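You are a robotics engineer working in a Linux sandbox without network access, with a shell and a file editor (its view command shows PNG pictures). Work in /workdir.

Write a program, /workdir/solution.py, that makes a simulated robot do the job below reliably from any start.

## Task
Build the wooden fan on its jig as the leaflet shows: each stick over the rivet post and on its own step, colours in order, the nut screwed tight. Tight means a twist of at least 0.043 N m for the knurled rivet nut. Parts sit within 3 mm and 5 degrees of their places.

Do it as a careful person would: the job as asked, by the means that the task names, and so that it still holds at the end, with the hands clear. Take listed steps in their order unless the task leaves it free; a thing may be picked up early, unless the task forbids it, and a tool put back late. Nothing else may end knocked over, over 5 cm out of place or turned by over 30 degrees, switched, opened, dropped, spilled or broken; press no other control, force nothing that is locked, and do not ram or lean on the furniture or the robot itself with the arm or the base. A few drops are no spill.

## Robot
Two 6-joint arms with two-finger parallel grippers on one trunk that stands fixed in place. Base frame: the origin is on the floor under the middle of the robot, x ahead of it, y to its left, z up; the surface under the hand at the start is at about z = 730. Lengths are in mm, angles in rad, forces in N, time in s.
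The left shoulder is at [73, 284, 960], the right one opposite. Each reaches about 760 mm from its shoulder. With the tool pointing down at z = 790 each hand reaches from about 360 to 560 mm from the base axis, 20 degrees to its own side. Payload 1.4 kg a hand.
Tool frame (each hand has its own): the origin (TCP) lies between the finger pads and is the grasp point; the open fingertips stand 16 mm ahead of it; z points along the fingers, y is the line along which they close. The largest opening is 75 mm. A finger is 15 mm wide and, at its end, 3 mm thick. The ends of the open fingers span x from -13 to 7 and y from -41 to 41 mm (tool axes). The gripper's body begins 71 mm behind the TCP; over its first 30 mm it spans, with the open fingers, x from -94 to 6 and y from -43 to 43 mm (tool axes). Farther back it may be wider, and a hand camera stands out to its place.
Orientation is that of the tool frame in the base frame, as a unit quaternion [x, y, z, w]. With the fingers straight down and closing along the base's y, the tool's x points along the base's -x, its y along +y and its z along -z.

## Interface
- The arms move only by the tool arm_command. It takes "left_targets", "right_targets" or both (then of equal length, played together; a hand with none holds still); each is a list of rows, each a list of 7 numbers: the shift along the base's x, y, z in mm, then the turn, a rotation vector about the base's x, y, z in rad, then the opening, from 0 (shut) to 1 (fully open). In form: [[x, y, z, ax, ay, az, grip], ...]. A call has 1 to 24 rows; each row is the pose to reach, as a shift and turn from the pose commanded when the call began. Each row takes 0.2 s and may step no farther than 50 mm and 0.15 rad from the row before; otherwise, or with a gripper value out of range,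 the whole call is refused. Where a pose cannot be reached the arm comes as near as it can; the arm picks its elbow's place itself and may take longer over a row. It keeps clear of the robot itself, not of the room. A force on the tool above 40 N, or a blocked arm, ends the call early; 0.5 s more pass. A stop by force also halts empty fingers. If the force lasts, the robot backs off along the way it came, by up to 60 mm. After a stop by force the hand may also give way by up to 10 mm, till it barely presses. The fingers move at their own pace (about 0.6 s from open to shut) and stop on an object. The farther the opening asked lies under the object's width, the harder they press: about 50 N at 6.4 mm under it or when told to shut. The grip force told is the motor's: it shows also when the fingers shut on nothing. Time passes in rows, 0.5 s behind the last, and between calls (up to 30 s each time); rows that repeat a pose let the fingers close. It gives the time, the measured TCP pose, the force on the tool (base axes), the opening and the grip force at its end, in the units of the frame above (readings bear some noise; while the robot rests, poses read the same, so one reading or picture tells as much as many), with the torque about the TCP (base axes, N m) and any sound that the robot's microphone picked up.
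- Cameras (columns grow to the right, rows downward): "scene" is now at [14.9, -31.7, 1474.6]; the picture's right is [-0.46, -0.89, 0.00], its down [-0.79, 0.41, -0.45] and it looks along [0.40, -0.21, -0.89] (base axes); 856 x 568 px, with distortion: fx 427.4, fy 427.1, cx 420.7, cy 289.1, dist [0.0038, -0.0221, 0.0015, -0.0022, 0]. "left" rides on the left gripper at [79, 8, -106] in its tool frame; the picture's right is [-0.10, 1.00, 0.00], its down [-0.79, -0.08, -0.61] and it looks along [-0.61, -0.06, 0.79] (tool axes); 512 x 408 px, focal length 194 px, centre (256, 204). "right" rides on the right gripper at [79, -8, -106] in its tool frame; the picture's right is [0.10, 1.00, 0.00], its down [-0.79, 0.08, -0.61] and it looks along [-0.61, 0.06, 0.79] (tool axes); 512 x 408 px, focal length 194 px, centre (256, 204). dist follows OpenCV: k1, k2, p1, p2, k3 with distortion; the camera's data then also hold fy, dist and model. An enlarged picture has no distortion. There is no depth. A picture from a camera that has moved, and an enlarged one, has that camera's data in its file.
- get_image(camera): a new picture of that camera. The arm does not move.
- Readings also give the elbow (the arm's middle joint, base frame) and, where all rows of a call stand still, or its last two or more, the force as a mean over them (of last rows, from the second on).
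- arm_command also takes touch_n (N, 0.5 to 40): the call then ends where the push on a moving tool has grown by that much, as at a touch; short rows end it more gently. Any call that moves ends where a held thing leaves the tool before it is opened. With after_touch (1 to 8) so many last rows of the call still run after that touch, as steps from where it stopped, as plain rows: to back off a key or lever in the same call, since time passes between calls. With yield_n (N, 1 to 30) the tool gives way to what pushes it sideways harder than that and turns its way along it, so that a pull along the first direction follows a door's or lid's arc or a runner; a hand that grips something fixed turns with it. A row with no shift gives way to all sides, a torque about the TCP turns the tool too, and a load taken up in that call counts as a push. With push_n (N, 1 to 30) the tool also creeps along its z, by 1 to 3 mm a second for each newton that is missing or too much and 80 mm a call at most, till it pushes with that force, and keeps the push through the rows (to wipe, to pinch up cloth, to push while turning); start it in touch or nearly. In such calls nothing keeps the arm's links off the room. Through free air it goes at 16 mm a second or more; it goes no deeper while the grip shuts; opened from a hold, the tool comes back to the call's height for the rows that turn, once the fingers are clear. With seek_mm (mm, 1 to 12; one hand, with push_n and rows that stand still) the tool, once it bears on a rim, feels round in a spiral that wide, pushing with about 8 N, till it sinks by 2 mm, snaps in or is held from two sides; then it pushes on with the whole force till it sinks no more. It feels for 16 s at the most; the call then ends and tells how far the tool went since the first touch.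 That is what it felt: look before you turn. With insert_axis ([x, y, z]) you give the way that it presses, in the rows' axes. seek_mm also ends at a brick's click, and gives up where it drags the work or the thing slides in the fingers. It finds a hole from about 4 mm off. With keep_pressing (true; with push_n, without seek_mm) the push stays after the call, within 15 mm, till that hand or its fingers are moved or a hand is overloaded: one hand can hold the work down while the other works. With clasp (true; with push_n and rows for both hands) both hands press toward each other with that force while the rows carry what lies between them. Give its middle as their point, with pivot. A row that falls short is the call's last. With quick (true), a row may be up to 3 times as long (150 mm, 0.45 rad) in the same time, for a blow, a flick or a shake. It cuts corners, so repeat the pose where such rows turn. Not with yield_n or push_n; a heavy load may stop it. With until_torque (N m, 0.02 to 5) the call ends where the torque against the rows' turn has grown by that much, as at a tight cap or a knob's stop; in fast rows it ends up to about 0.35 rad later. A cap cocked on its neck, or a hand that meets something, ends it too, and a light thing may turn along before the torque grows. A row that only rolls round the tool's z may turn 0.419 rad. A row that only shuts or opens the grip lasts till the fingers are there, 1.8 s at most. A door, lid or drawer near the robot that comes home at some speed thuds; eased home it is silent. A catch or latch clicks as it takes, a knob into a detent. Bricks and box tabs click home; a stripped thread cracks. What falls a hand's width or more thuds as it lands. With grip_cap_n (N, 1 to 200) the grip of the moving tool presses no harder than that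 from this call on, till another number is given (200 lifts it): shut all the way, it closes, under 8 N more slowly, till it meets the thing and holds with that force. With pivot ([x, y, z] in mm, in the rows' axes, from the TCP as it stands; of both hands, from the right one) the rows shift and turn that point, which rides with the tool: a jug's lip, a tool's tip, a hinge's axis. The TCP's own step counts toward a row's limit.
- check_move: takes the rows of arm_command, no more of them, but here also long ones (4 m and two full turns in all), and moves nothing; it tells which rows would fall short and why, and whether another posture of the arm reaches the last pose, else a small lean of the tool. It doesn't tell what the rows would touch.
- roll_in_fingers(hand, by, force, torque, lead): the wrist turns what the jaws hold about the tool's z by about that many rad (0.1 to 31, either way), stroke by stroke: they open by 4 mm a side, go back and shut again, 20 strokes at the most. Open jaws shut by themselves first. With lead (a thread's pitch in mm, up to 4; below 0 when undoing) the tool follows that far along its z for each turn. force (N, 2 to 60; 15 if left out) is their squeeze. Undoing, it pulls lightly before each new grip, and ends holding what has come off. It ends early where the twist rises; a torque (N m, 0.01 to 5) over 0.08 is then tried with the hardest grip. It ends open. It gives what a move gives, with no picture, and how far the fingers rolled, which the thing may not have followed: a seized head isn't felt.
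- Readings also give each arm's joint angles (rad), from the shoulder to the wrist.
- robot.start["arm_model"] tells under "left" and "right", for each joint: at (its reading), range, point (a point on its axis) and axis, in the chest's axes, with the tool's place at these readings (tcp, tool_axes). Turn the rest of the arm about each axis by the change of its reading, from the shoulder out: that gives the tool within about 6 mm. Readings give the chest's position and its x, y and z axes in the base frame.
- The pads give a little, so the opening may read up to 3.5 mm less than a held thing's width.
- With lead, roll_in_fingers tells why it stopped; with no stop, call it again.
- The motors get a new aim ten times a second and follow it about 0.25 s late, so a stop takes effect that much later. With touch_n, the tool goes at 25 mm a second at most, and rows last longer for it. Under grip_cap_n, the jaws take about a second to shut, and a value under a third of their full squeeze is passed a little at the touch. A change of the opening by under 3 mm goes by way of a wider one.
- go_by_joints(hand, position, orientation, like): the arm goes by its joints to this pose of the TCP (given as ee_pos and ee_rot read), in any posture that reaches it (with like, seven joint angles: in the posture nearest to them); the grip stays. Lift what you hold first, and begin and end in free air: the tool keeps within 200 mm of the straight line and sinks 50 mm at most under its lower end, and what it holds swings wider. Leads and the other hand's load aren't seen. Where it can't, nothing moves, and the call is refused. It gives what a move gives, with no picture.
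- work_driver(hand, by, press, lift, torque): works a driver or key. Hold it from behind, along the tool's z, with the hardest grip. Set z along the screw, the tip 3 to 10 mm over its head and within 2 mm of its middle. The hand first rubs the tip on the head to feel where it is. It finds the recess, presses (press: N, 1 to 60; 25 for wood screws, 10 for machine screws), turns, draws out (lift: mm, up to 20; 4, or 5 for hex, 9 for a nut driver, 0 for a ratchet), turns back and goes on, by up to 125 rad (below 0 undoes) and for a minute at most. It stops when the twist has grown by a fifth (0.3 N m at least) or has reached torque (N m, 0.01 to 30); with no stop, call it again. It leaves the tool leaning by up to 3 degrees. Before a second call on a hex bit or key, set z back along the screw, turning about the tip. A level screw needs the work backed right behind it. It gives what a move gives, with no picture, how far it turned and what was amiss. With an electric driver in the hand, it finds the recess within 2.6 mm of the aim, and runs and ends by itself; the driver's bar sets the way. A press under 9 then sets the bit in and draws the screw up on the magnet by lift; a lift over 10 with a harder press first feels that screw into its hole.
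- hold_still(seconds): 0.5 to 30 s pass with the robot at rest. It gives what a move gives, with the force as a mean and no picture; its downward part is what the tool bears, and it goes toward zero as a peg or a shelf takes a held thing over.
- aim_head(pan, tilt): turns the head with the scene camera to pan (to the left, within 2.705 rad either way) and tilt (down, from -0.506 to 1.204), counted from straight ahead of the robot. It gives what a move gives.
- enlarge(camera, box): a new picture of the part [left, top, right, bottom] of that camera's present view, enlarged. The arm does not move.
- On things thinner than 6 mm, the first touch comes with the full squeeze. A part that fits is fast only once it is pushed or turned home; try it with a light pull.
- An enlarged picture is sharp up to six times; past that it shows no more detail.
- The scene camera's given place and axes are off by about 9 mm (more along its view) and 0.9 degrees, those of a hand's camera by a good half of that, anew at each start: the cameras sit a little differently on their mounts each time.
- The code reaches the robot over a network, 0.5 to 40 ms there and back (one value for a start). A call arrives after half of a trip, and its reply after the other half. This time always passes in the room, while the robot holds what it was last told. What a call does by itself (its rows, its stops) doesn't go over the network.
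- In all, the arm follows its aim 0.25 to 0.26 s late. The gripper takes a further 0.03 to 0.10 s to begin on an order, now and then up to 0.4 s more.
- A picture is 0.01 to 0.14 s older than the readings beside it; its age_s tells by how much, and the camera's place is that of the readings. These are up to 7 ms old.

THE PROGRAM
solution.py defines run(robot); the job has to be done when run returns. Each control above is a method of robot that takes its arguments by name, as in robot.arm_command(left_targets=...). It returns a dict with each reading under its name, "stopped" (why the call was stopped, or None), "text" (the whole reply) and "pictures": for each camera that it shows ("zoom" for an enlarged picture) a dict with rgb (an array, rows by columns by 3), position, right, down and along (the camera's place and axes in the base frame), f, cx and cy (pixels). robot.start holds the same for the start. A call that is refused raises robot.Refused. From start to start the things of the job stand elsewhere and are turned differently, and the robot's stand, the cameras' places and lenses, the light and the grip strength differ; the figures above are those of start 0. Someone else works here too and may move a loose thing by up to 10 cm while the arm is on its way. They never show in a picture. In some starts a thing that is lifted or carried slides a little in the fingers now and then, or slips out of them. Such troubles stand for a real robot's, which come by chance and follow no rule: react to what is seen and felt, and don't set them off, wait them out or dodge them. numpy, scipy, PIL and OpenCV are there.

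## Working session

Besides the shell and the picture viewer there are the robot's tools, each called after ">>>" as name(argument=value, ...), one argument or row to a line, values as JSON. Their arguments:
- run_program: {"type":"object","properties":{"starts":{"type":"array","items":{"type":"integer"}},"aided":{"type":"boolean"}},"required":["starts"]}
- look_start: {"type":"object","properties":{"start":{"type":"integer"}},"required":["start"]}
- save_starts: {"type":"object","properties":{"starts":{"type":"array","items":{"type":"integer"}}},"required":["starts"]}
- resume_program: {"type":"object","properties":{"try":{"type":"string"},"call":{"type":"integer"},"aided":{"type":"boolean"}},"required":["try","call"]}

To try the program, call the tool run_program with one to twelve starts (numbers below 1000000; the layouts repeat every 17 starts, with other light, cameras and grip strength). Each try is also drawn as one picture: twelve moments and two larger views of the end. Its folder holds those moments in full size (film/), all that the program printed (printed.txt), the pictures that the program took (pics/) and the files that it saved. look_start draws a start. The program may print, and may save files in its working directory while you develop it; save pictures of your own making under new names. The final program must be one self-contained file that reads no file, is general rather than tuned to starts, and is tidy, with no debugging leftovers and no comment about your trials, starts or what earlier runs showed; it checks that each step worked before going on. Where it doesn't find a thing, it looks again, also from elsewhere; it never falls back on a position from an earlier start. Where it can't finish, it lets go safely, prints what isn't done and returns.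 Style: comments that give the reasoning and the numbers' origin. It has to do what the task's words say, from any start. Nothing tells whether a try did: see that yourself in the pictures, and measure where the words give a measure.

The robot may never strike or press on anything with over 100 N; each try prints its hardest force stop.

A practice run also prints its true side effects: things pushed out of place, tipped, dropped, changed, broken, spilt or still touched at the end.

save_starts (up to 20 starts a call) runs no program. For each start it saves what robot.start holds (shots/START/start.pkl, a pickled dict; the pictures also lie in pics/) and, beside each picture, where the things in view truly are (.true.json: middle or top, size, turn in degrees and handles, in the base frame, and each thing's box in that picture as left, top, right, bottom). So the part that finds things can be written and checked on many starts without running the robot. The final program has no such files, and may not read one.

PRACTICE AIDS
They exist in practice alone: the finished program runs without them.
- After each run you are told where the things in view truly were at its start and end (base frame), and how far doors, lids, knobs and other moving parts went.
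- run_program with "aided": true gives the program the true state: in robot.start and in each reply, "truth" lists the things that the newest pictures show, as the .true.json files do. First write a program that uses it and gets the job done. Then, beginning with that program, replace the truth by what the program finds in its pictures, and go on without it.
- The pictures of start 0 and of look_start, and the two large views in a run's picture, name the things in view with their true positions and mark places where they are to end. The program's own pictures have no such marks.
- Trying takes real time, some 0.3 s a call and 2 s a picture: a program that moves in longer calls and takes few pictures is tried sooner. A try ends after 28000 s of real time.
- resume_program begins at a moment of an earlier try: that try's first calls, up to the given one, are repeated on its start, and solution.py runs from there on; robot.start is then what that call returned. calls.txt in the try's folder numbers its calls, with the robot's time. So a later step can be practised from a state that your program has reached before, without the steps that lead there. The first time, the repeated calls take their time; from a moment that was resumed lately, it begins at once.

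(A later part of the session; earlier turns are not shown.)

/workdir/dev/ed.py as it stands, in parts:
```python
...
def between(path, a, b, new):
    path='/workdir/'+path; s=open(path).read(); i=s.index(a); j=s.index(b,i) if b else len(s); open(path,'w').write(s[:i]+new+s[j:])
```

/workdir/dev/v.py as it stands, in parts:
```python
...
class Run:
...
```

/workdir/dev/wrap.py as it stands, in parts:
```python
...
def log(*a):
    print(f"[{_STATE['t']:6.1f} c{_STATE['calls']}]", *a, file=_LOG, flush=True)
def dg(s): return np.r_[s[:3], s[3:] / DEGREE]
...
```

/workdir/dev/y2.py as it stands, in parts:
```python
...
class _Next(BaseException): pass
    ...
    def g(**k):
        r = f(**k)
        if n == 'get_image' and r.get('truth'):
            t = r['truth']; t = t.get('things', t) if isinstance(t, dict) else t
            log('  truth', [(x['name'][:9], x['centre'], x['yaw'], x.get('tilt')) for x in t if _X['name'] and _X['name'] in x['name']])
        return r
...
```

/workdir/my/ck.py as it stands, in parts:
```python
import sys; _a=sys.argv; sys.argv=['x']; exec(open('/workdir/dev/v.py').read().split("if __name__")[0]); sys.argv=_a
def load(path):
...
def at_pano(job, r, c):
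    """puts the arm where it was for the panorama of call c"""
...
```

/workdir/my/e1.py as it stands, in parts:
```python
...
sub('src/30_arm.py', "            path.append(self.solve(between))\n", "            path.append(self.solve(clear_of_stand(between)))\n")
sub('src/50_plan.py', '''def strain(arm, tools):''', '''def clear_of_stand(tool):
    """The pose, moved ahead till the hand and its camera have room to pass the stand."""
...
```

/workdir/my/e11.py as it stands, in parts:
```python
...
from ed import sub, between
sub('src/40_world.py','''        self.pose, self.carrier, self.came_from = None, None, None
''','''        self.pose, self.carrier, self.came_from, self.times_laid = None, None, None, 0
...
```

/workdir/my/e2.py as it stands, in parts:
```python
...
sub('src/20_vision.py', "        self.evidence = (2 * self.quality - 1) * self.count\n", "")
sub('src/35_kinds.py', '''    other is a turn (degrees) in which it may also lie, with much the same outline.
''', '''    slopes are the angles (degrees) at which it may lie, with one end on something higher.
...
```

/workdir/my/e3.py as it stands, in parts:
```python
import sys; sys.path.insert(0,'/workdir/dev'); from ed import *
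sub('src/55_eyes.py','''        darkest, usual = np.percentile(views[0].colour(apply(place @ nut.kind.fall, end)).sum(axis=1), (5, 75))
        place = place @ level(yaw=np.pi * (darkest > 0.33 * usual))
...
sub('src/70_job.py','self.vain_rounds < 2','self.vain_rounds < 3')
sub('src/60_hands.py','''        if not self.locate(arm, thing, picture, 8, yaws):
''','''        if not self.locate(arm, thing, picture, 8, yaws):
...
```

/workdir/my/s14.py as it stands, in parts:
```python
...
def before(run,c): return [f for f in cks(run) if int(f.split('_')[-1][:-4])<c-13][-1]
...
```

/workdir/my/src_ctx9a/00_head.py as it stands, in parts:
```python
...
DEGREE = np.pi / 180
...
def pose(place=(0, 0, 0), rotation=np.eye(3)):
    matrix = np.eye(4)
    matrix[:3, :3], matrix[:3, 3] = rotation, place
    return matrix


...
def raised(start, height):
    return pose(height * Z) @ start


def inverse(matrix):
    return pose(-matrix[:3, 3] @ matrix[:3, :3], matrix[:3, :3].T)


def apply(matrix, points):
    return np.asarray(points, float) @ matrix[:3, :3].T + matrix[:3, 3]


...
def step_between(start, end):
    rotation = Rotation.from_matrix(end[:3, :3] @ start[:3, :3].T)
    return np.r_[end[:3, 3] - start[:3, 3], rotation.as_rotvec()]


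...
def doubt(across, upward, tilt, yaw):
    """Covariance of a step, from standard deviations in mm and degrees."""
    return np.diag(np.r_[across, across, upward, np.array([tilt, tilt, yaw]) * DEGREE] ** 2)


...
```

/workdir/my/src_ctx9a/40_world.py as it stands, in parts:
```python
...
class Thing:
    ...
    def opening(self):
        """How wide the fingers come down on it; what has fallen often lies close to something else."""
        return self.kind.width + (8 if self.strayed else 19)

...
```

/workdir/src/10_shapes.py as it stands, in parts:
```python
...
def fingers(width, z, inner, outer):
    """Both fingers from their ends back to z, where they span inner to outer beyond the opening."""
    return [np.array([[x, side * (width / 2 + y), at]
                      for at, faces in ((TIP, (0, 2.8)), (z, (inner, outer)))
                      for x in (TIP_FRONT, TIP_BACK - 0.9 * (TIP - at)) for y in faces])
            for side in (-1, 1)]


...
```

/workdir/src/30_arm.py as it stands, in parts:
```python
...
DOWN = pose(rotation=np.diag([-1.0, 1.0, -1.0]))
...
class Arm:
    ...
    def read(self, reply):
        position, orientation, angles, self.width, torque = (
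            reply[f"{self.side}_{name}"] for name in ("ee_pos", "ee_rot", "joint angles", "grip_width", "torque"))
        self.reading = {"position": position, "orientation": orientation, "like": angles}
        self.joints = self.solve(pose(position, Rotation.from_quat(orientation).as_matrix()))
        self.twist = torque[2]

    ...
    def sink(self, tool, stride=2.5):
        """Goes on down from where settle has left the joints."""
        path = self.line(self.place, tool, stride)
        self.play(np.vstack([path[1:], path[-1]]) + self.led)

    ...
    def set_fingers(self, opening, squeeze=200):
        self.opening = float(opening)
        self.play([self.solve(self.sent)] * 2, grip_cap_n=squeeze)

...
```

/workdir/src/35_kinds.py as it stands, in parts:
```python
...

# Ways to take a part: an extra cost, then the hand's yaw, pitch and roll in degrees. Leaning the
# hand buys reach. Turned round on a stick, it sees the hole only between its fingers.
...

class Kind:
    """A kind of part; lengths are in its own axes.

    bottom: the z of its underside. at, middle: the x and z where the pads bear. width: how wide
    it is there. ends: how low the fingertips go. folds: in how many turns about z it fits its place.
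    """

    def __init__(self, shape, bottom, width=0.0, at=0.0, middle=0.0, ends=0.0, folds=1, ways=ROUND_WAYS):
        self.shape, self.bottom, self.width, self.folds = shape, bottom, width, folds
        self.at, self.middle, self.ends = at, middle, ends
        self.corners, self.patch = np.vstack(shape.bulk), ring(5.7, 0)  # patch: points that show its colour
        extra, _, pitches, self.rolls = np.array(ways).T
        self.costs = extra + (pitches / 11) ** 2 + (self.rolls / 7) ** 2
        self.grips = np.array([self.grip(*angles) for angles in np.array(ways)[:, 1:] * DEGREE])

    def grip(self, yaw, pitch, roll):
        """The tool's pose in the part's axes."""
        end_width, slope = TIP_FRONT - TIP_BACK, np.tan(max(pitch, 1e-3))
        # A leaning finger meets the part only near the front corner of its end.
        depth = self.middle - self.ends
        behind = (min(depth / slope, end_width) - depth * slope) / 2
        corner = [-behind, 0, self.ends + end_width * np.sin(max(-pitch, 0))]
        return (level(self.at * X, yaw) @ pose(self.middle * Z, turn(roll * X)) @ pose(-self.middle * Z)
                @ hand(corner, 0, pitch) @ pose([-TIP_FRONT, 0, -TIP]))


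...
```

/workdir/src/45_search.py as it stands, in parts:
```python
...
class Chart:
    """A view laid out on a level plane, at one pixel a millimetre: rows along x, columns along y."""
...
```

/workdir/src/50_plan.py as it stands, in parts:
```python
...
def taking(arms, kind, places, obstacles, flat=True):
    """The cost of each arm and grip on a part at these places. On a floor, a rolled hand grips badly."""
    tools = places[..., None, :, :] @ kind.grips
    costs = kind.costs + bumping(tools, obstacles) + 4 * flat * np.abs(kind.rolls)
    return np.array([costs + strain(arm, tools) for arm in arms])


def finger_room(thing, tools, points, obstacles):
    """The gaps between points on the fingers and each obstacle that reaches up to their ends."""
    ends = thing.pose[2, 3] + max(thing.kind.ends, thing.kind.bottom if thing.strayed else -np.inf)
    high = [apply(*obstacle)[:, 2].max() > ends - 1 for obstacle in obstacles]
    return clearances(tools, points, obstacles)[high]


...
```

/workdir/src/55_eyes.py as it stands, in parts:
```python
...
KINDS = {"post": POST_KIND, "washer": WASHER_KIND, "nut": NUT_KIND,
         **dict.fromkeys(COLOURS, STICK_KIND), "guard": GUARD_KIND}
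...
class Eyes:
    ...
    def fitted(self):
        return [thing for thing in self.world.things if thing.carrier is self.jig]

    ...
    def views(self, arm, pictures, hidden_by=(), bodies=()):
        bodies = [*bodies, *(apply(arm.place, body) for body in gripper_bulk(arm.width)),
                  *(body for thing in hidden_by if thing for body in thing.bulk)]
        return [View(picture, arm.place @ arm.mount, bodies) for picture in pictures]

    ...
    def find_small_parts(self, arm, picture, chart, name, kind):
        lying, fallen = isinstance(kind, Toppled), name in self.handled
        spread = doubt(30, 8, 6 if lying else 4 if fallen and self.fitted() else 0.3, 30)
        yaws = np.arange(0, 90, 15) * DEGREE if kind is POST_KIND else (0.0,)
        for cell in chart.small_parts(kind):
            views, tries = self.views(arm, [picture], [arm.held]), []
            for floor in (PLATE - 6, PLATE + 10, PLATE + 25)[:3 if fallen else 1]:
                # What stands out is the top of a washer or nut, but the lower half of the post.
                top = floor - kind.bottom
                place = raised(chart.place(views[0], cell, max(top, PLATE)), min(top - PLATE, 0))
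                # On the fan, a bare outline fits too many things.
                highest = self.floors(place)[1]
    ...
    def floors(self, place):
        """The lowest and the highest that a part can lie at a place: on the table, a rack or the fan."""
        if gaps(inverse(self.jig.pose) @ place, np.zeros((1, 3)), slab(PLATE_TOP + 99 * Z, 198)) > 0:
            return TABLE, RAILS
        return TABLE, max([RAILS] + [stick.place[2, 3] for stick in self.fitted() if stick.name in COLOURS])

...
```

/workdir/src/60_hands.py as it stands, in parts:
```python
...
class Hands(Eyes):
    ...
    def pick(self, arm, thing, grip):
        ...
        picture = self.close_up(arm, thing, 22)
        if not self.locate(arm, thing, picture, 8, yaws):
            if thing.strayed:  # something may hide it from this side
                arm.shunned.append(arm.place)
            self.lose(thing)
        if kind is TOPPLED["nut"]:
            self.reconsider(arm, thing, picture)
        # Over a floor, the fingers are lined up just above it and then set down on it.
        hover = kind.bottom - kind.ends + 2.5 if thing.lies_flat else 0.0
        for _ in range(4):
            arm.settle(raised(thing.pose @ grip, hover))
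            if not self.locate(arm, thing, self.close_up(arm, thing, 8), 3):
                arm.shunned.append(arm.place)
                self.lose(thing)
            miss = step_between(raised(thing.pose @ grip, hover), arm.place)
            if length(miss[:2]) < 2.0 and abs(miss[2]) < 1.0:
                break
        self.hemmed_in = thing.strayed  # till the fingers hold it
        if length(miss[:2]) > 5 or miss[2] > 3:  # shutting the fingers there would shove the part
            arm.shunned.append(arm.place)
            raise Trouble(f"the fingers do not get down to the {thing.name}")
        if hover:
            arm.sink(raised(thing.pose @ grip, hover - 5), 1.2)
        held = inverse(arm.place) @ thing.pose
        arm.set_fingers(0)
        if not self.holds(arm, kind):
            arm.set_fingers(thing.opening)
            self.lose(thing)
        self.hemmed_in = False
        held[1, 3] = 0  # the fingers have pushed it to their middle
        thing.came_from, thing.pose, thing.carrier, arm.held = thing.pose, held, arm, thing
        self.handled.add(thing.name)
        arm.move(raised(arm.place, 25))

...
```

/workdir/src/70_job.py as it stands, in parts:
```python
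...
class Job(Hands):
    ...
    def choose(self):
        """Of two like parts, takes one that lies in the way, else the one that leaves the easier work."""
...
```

View /workdir/my/m.png

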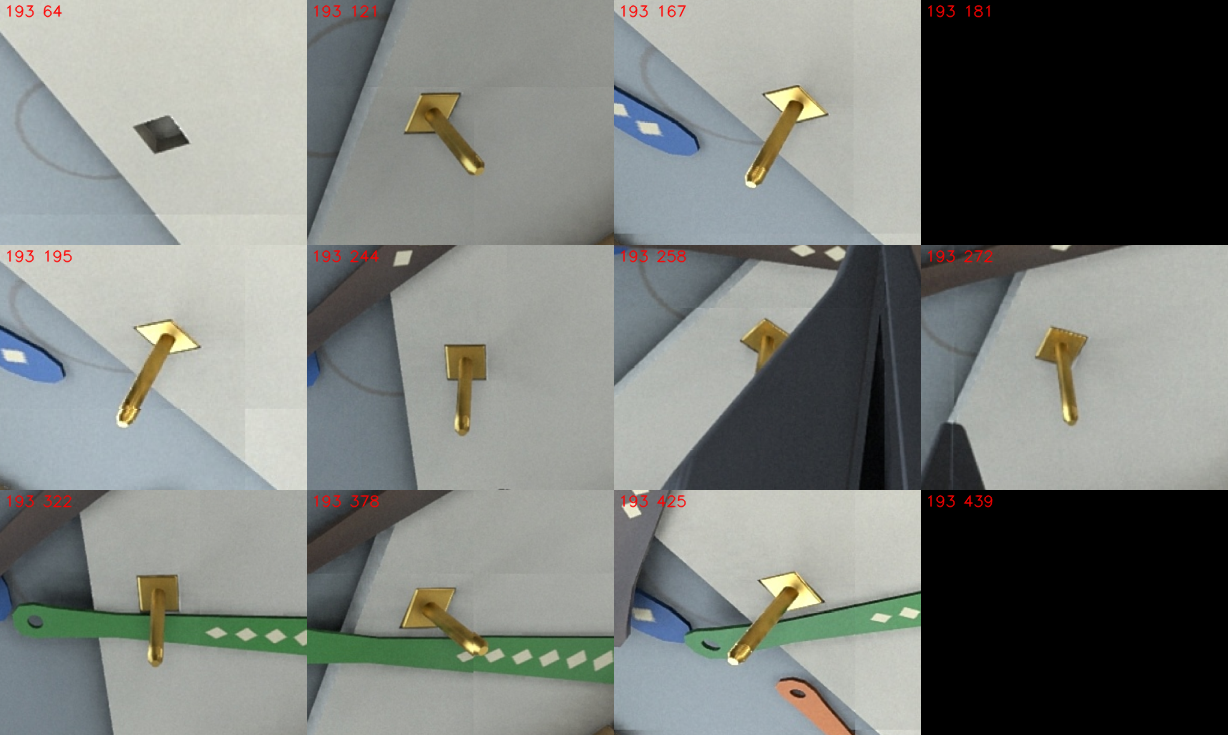

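```bash
cd /workdir; cat > my/e4.py <<'EOF'
import sys; sys.path.insert(0,'/workdir/dev'); from ed import *
between('src/35_kinds.py','# Ways to take a part','class Kind:','''# Ways to take a part: an extra cost, a shift along its x, then the hand's yaw, pitch and roll in
# degrees. Leaning the hand buys reach. Turned round on a stick, it sees the hole only between its
# fingers. The shift is for a stick that has fallen across something.
ROUND_WAYS = [(0, 0, yaw, pitch, 0) for yaw in range(0, 360, 15) for pitch in range(-32, 33, 8)]
LYING_WAYS = [(0, 0, yaw, pitch, 0) for yaw in (0, 180) for pitch in range(-32, 25, 8)]
STICK_WAYS = [(yaw / 25 + abs(shift) / 5, shift, yaw, pitch, roll) for yaw in (0, 180) for pitch in range(-8, 25, 8)
              for shift, roll in [(-22, 0), (24, 0), *((0, roll) for roll in range(-15, 16, 5))]]


''')
sub('src/35_kinds.py','''        extra, _, pitches, self.rolls = np.array(ways).T
''','''        extra, self.shifts, _, pitches, self.rolls = np.array(ways).T
''')
sub('src/35_kinds.py','''np.array([self.grip(*angles) for angles in np.array(ways)[:, 1:] * DEGREE])''','''np.array([pose(shift * X) @ self.grip(*np.radians(angles)) for _, shift, *angles in ways])''')
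sub('src/50_plan.py','''    """The cost of each arm and grip on a part at these places. On a floor, a rolled hand grips badly."""
''','''    """The cost of each arm and grip on a part at these places.

    On a floor, a rolled hand grips badly; on a rack, a shifted one may meet a rail.
    """
''')
sub('src/50_plan.py','+ 4 * flat * np.abs(kind.rolls)','+ 4 * np.abs(kind.rolls if flat else kind.shifts)')
sub('src/50_plan.py','''    ends = thing.pose[2, 3] + max(thing.kind.ends, thing.kind.bottom if thing.strayed else -np.inf)
''','''    floor = apply(thing.pose, thing.kind.corners)[:, 2].min()
    ends = floor + max(thing.kind.ends - thing.kind.bottom, 0 if thing.strayed else -np.inf)
''')
sub('src/40_world.py','(8 if self.strayed else 19)','(9 if self.strayed else 19)')
sub('src/60_hands.py','''        hover = kind.bottom - kind.ends + 2.5 if thing.lies_flat else 0.0
''','''        # They then bear with their very ends, so the part is taken a little farther from the front.
        hover = kind.bottom - kind.ends + 2.5 if thing.lies_flat else 0.0
        grip = grip @ pose(1.5 * bool(hover) * X)
''')
sub('src/60_hands.py','''        if hover:
            arm.sink(raised(thing.pose @ grip, hover - 5), 1.2)
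        held = inverse(arm.place) @ thing.pose
''','''        if hover:
            arm.sink(raised(thing.pose @ grip, hover - 5), 1.2)
            arm.set_fingers(0, 15)  # at their full squeeze, they can flick a thin part away
        held = inverse(arm.place) @ thing.pose
''')
sub('src/55_eyes.py','''        spread = doubt(30, 8, 6 if lying else 4 if fallen and self.fitted() else 0.3, 30)
''','''        # A fallen part may lie aslant on the fan, and the post may have jammed in its socket.
        spread = doubt(30, 8, 6 if lying or fallen and name == "post" else 4 if fallen and self.fitted() else 0.3, 30)
''')
EOF
python3 my/e4.py; dev/build.sh wrap; cat > my/p5.py <<'EOF'
exec(open('/workdir/my/ck.py').read()); import time
for run,c in (('187',234),('187',271),('194',376),('194',412),('197',410),('197',426),('190',None),('202',None)):
  cs=[c] if c else [int(l.split(' c')[1].split(']')[0]) for l in open(f'/workdir/runs/035_start{run}/log.txt') if 'PLAN' in l][1:]
  for c in cs:
    job=load(f'/workdir/runs/035_start{run}/ck_{c}.pkl'); t0=time.time(); cost,t,a,g,e,d=job.choose()
    old=[l for l in open(f'/workdir/runs/035_start{run}/log.txt') if f'c{c}] PLAN' in l][0].split('PLAN')[1].split()[1]
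    print(run,c,t.name,t.strayed,round(cost,1),old,a.side,g[:3,3].round(),dg(step_between(DOWN,g))[3:].round(),d,round(time.time()-t0,1),flush=True)
EOF
python3 my/p5.py
cat > my/s18.py <<'EOF'
exec(open('/workdir/my/s14.py').read().split("if __name__")[0])
for st,name,p,cs in (('199','post',(368,-121,764),(240,254,287,320)),):
    run='035_start'+st; r=Run(run)
    for c in cs:
        job=load(before(run,c)); arm,pic=at_pano(job,r,c); v=job.views(arm,[pic])[0]; ch=Chart(v); old=list(job.world.things)
        t0=time.time(); job.find_small_parts(arm,pic,ch,name,KINDS[name])
        print(st,c,p,[(t.name,t.kind.folds,t.pose[:3,3].round().tolist(),t.pose[:3,2].round(2)) for t in job.world.things if t not in old],round(time.time()-t0,1),flush=True)
EOF
python3 my/s18.py
```

```text
187 234 red True 17.1 21.7 right [13.  0. 11.] [0. 0. 0.] True 3.5
187 271 red True 19.8 27.4 right [11.  0. 12.] [ 0. -8.  0.] True 3.5
194 376 orange True 7.0 2.8 right [13.  0. 11.] [0. 0. 0.] True 0.0
194 412 orange True 10.8 8.4 right [ 9.  0. 12.] [  0. -16.   0.] True 1.1
197 410 red True 45.6 52.4 right [11.  0. 12.] [ 0. -8.  0.] True 1.2
197 426 red True 56.3 57.2 right [11.  0. 12.] [ 0. -8.  0.] True 1.3
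190 108 blue False 11.7 11.7 right [39. -0. 12.] [ 25.  -0. 178.] True 3.6
190 142 blue True 9.7 9.7 left [31.  0. 12.] [  0. -24.   0.] True 1.8
190 165 guard False 11.8 11.8 left [37.  1. 11.] [-5.  8. -0.] True 2.9
190 191 guard True 56.8 60.6 left [61. -0. 11.] [ 13.  -0. 180.] True 3.0
190 207 orange False 6.0 6.0 left [35.  0. 11.] [0. 0. 0.] True 1.5
190 241 orange True 8.5 7.5 left [35.  0. 11.] [0. 0. 0.] True 0.0
190 257 washer False 6.0 6.0 left [ 0.  0. 11.] [ 0.  0. 60.] True 1.8
190 284 washer True 51.6 51.6 left [-3.  0. 12.] [  0. -16.   0.] True 1.6
190 299 yellow False 4.4 4.4 left [35.  0. 11.] [0. 0. 0.] True 1.2
190 325 yellow True 16.1 4.1 left [35.  0. 11.] [0. 0. 0.] True 1.3
190 341 red False 8.2 8.2 left [35.  1. 11.] [-5.  0.  0.] True 1.1
190 369 red True 10.0 7.4 left [35.  0. 11.] [0. 0. 0.] True 0.0
190 386 green False 12.3 12.3 left [35.  0. 11.] [0. 0. 0.] True 2.2
190 416 green True 11.8 11.8 left [35.  0. 11.] [0. 0. 0.] True 1.2
202 105 washer False 4.6 4.6 right [ 1. -2. 12.] [  4.   7. -60.] True 0.3
202 131 washer True 13.3 13.3 right [ 0.  0. 11.] [ 0.  0. 15.] True 1.5
202 146 blue False 9.5 9.5 right [35.  0. 11.] [0. 0. 0.] True 3.0
202 188 blue True 9.7 9.7 right [35.  0. 11.] [0. 0. 0.] True 1.4
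202 203 green False 22.2 22.2 right [31. -2. 12.] [ 10. -16.  -1.] True 5.2
202 233 green True 17.0 17.0 right [31.  0. 12.] [  0. -16.   0.] True 1.3
202 250 guard False 24.7 24.7 right [40. -1. 11.] [ -37.    8. -175.] False 2.4
202 269 guard False 5.9 5.9 right [35.  0. 10.] [0. 0. 0.] True 0.0
202 297 guard True 6.4 6.4 right [35.  0. 10.] [0. 0. 0.] True 0.0
202 315 orange False 44.7 45.1 right [35.  0. 11.] [0. 0. 0.] True 2.3
202 343 orange True 44.8 44.9 right [35.  0. 11.] [0. 0. 0.] True 1.2
202 360 red False 43.4 43.4 right [39.  1. 12.] [ 37.   8. 175.] False 2.4
202 373 red False 24.1 24.1 right [35.  1. 11.] [-5.  0.  0.] True 1.0
202 405 red True 1.8 1.8 right [35.  0. 11.] [0. 0. 0.] True 0.0
202 422 yellow False 44.2 47.0 right [39. -3. 12.] [ -25.   23. -175.] False 2.1
199 240 (368, -121, 764) [] 0.3
199 254 (368, -121, 764) [] 0.5
199 287 (368, -121, 764) [] 0.2
199 320 (368, -121, 764) [] 0.4
```

```bash
cd /workdir; python3 - <<'EOF'
import sys; sys.path.insert(0,'/workdir/dev'); from ed import *
sub('src/55_eyes.py','''        # A fallen part may lie aslant on the fan, and the post may have jammed in its socket.
        spread = doubt(30, 8, 6 if lying or fallen and name == "post" else 4 if fallen and self.fitted() else 0.3, 30)
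''','''        spread = doubt(30, 8, 6 if lying else 4 if fallen and self.fitted() else 0.3, 30)
''')
EOF
dev/build.sh wrap; for l in 1 12; do timeout 400 python3 my/dry.py $l 2>&1 | tail -3 | cut -c1-300 & done; wait
cp -r src my/src_ctx9b
```

```text
Setback: the nut is not seen on the post.
Setback: the nut is not seen on the post.
tight False 16 812
Setback: the nut is not seen on the post.
Setback: the nut is not seen on the post.
tight False 16 648
```

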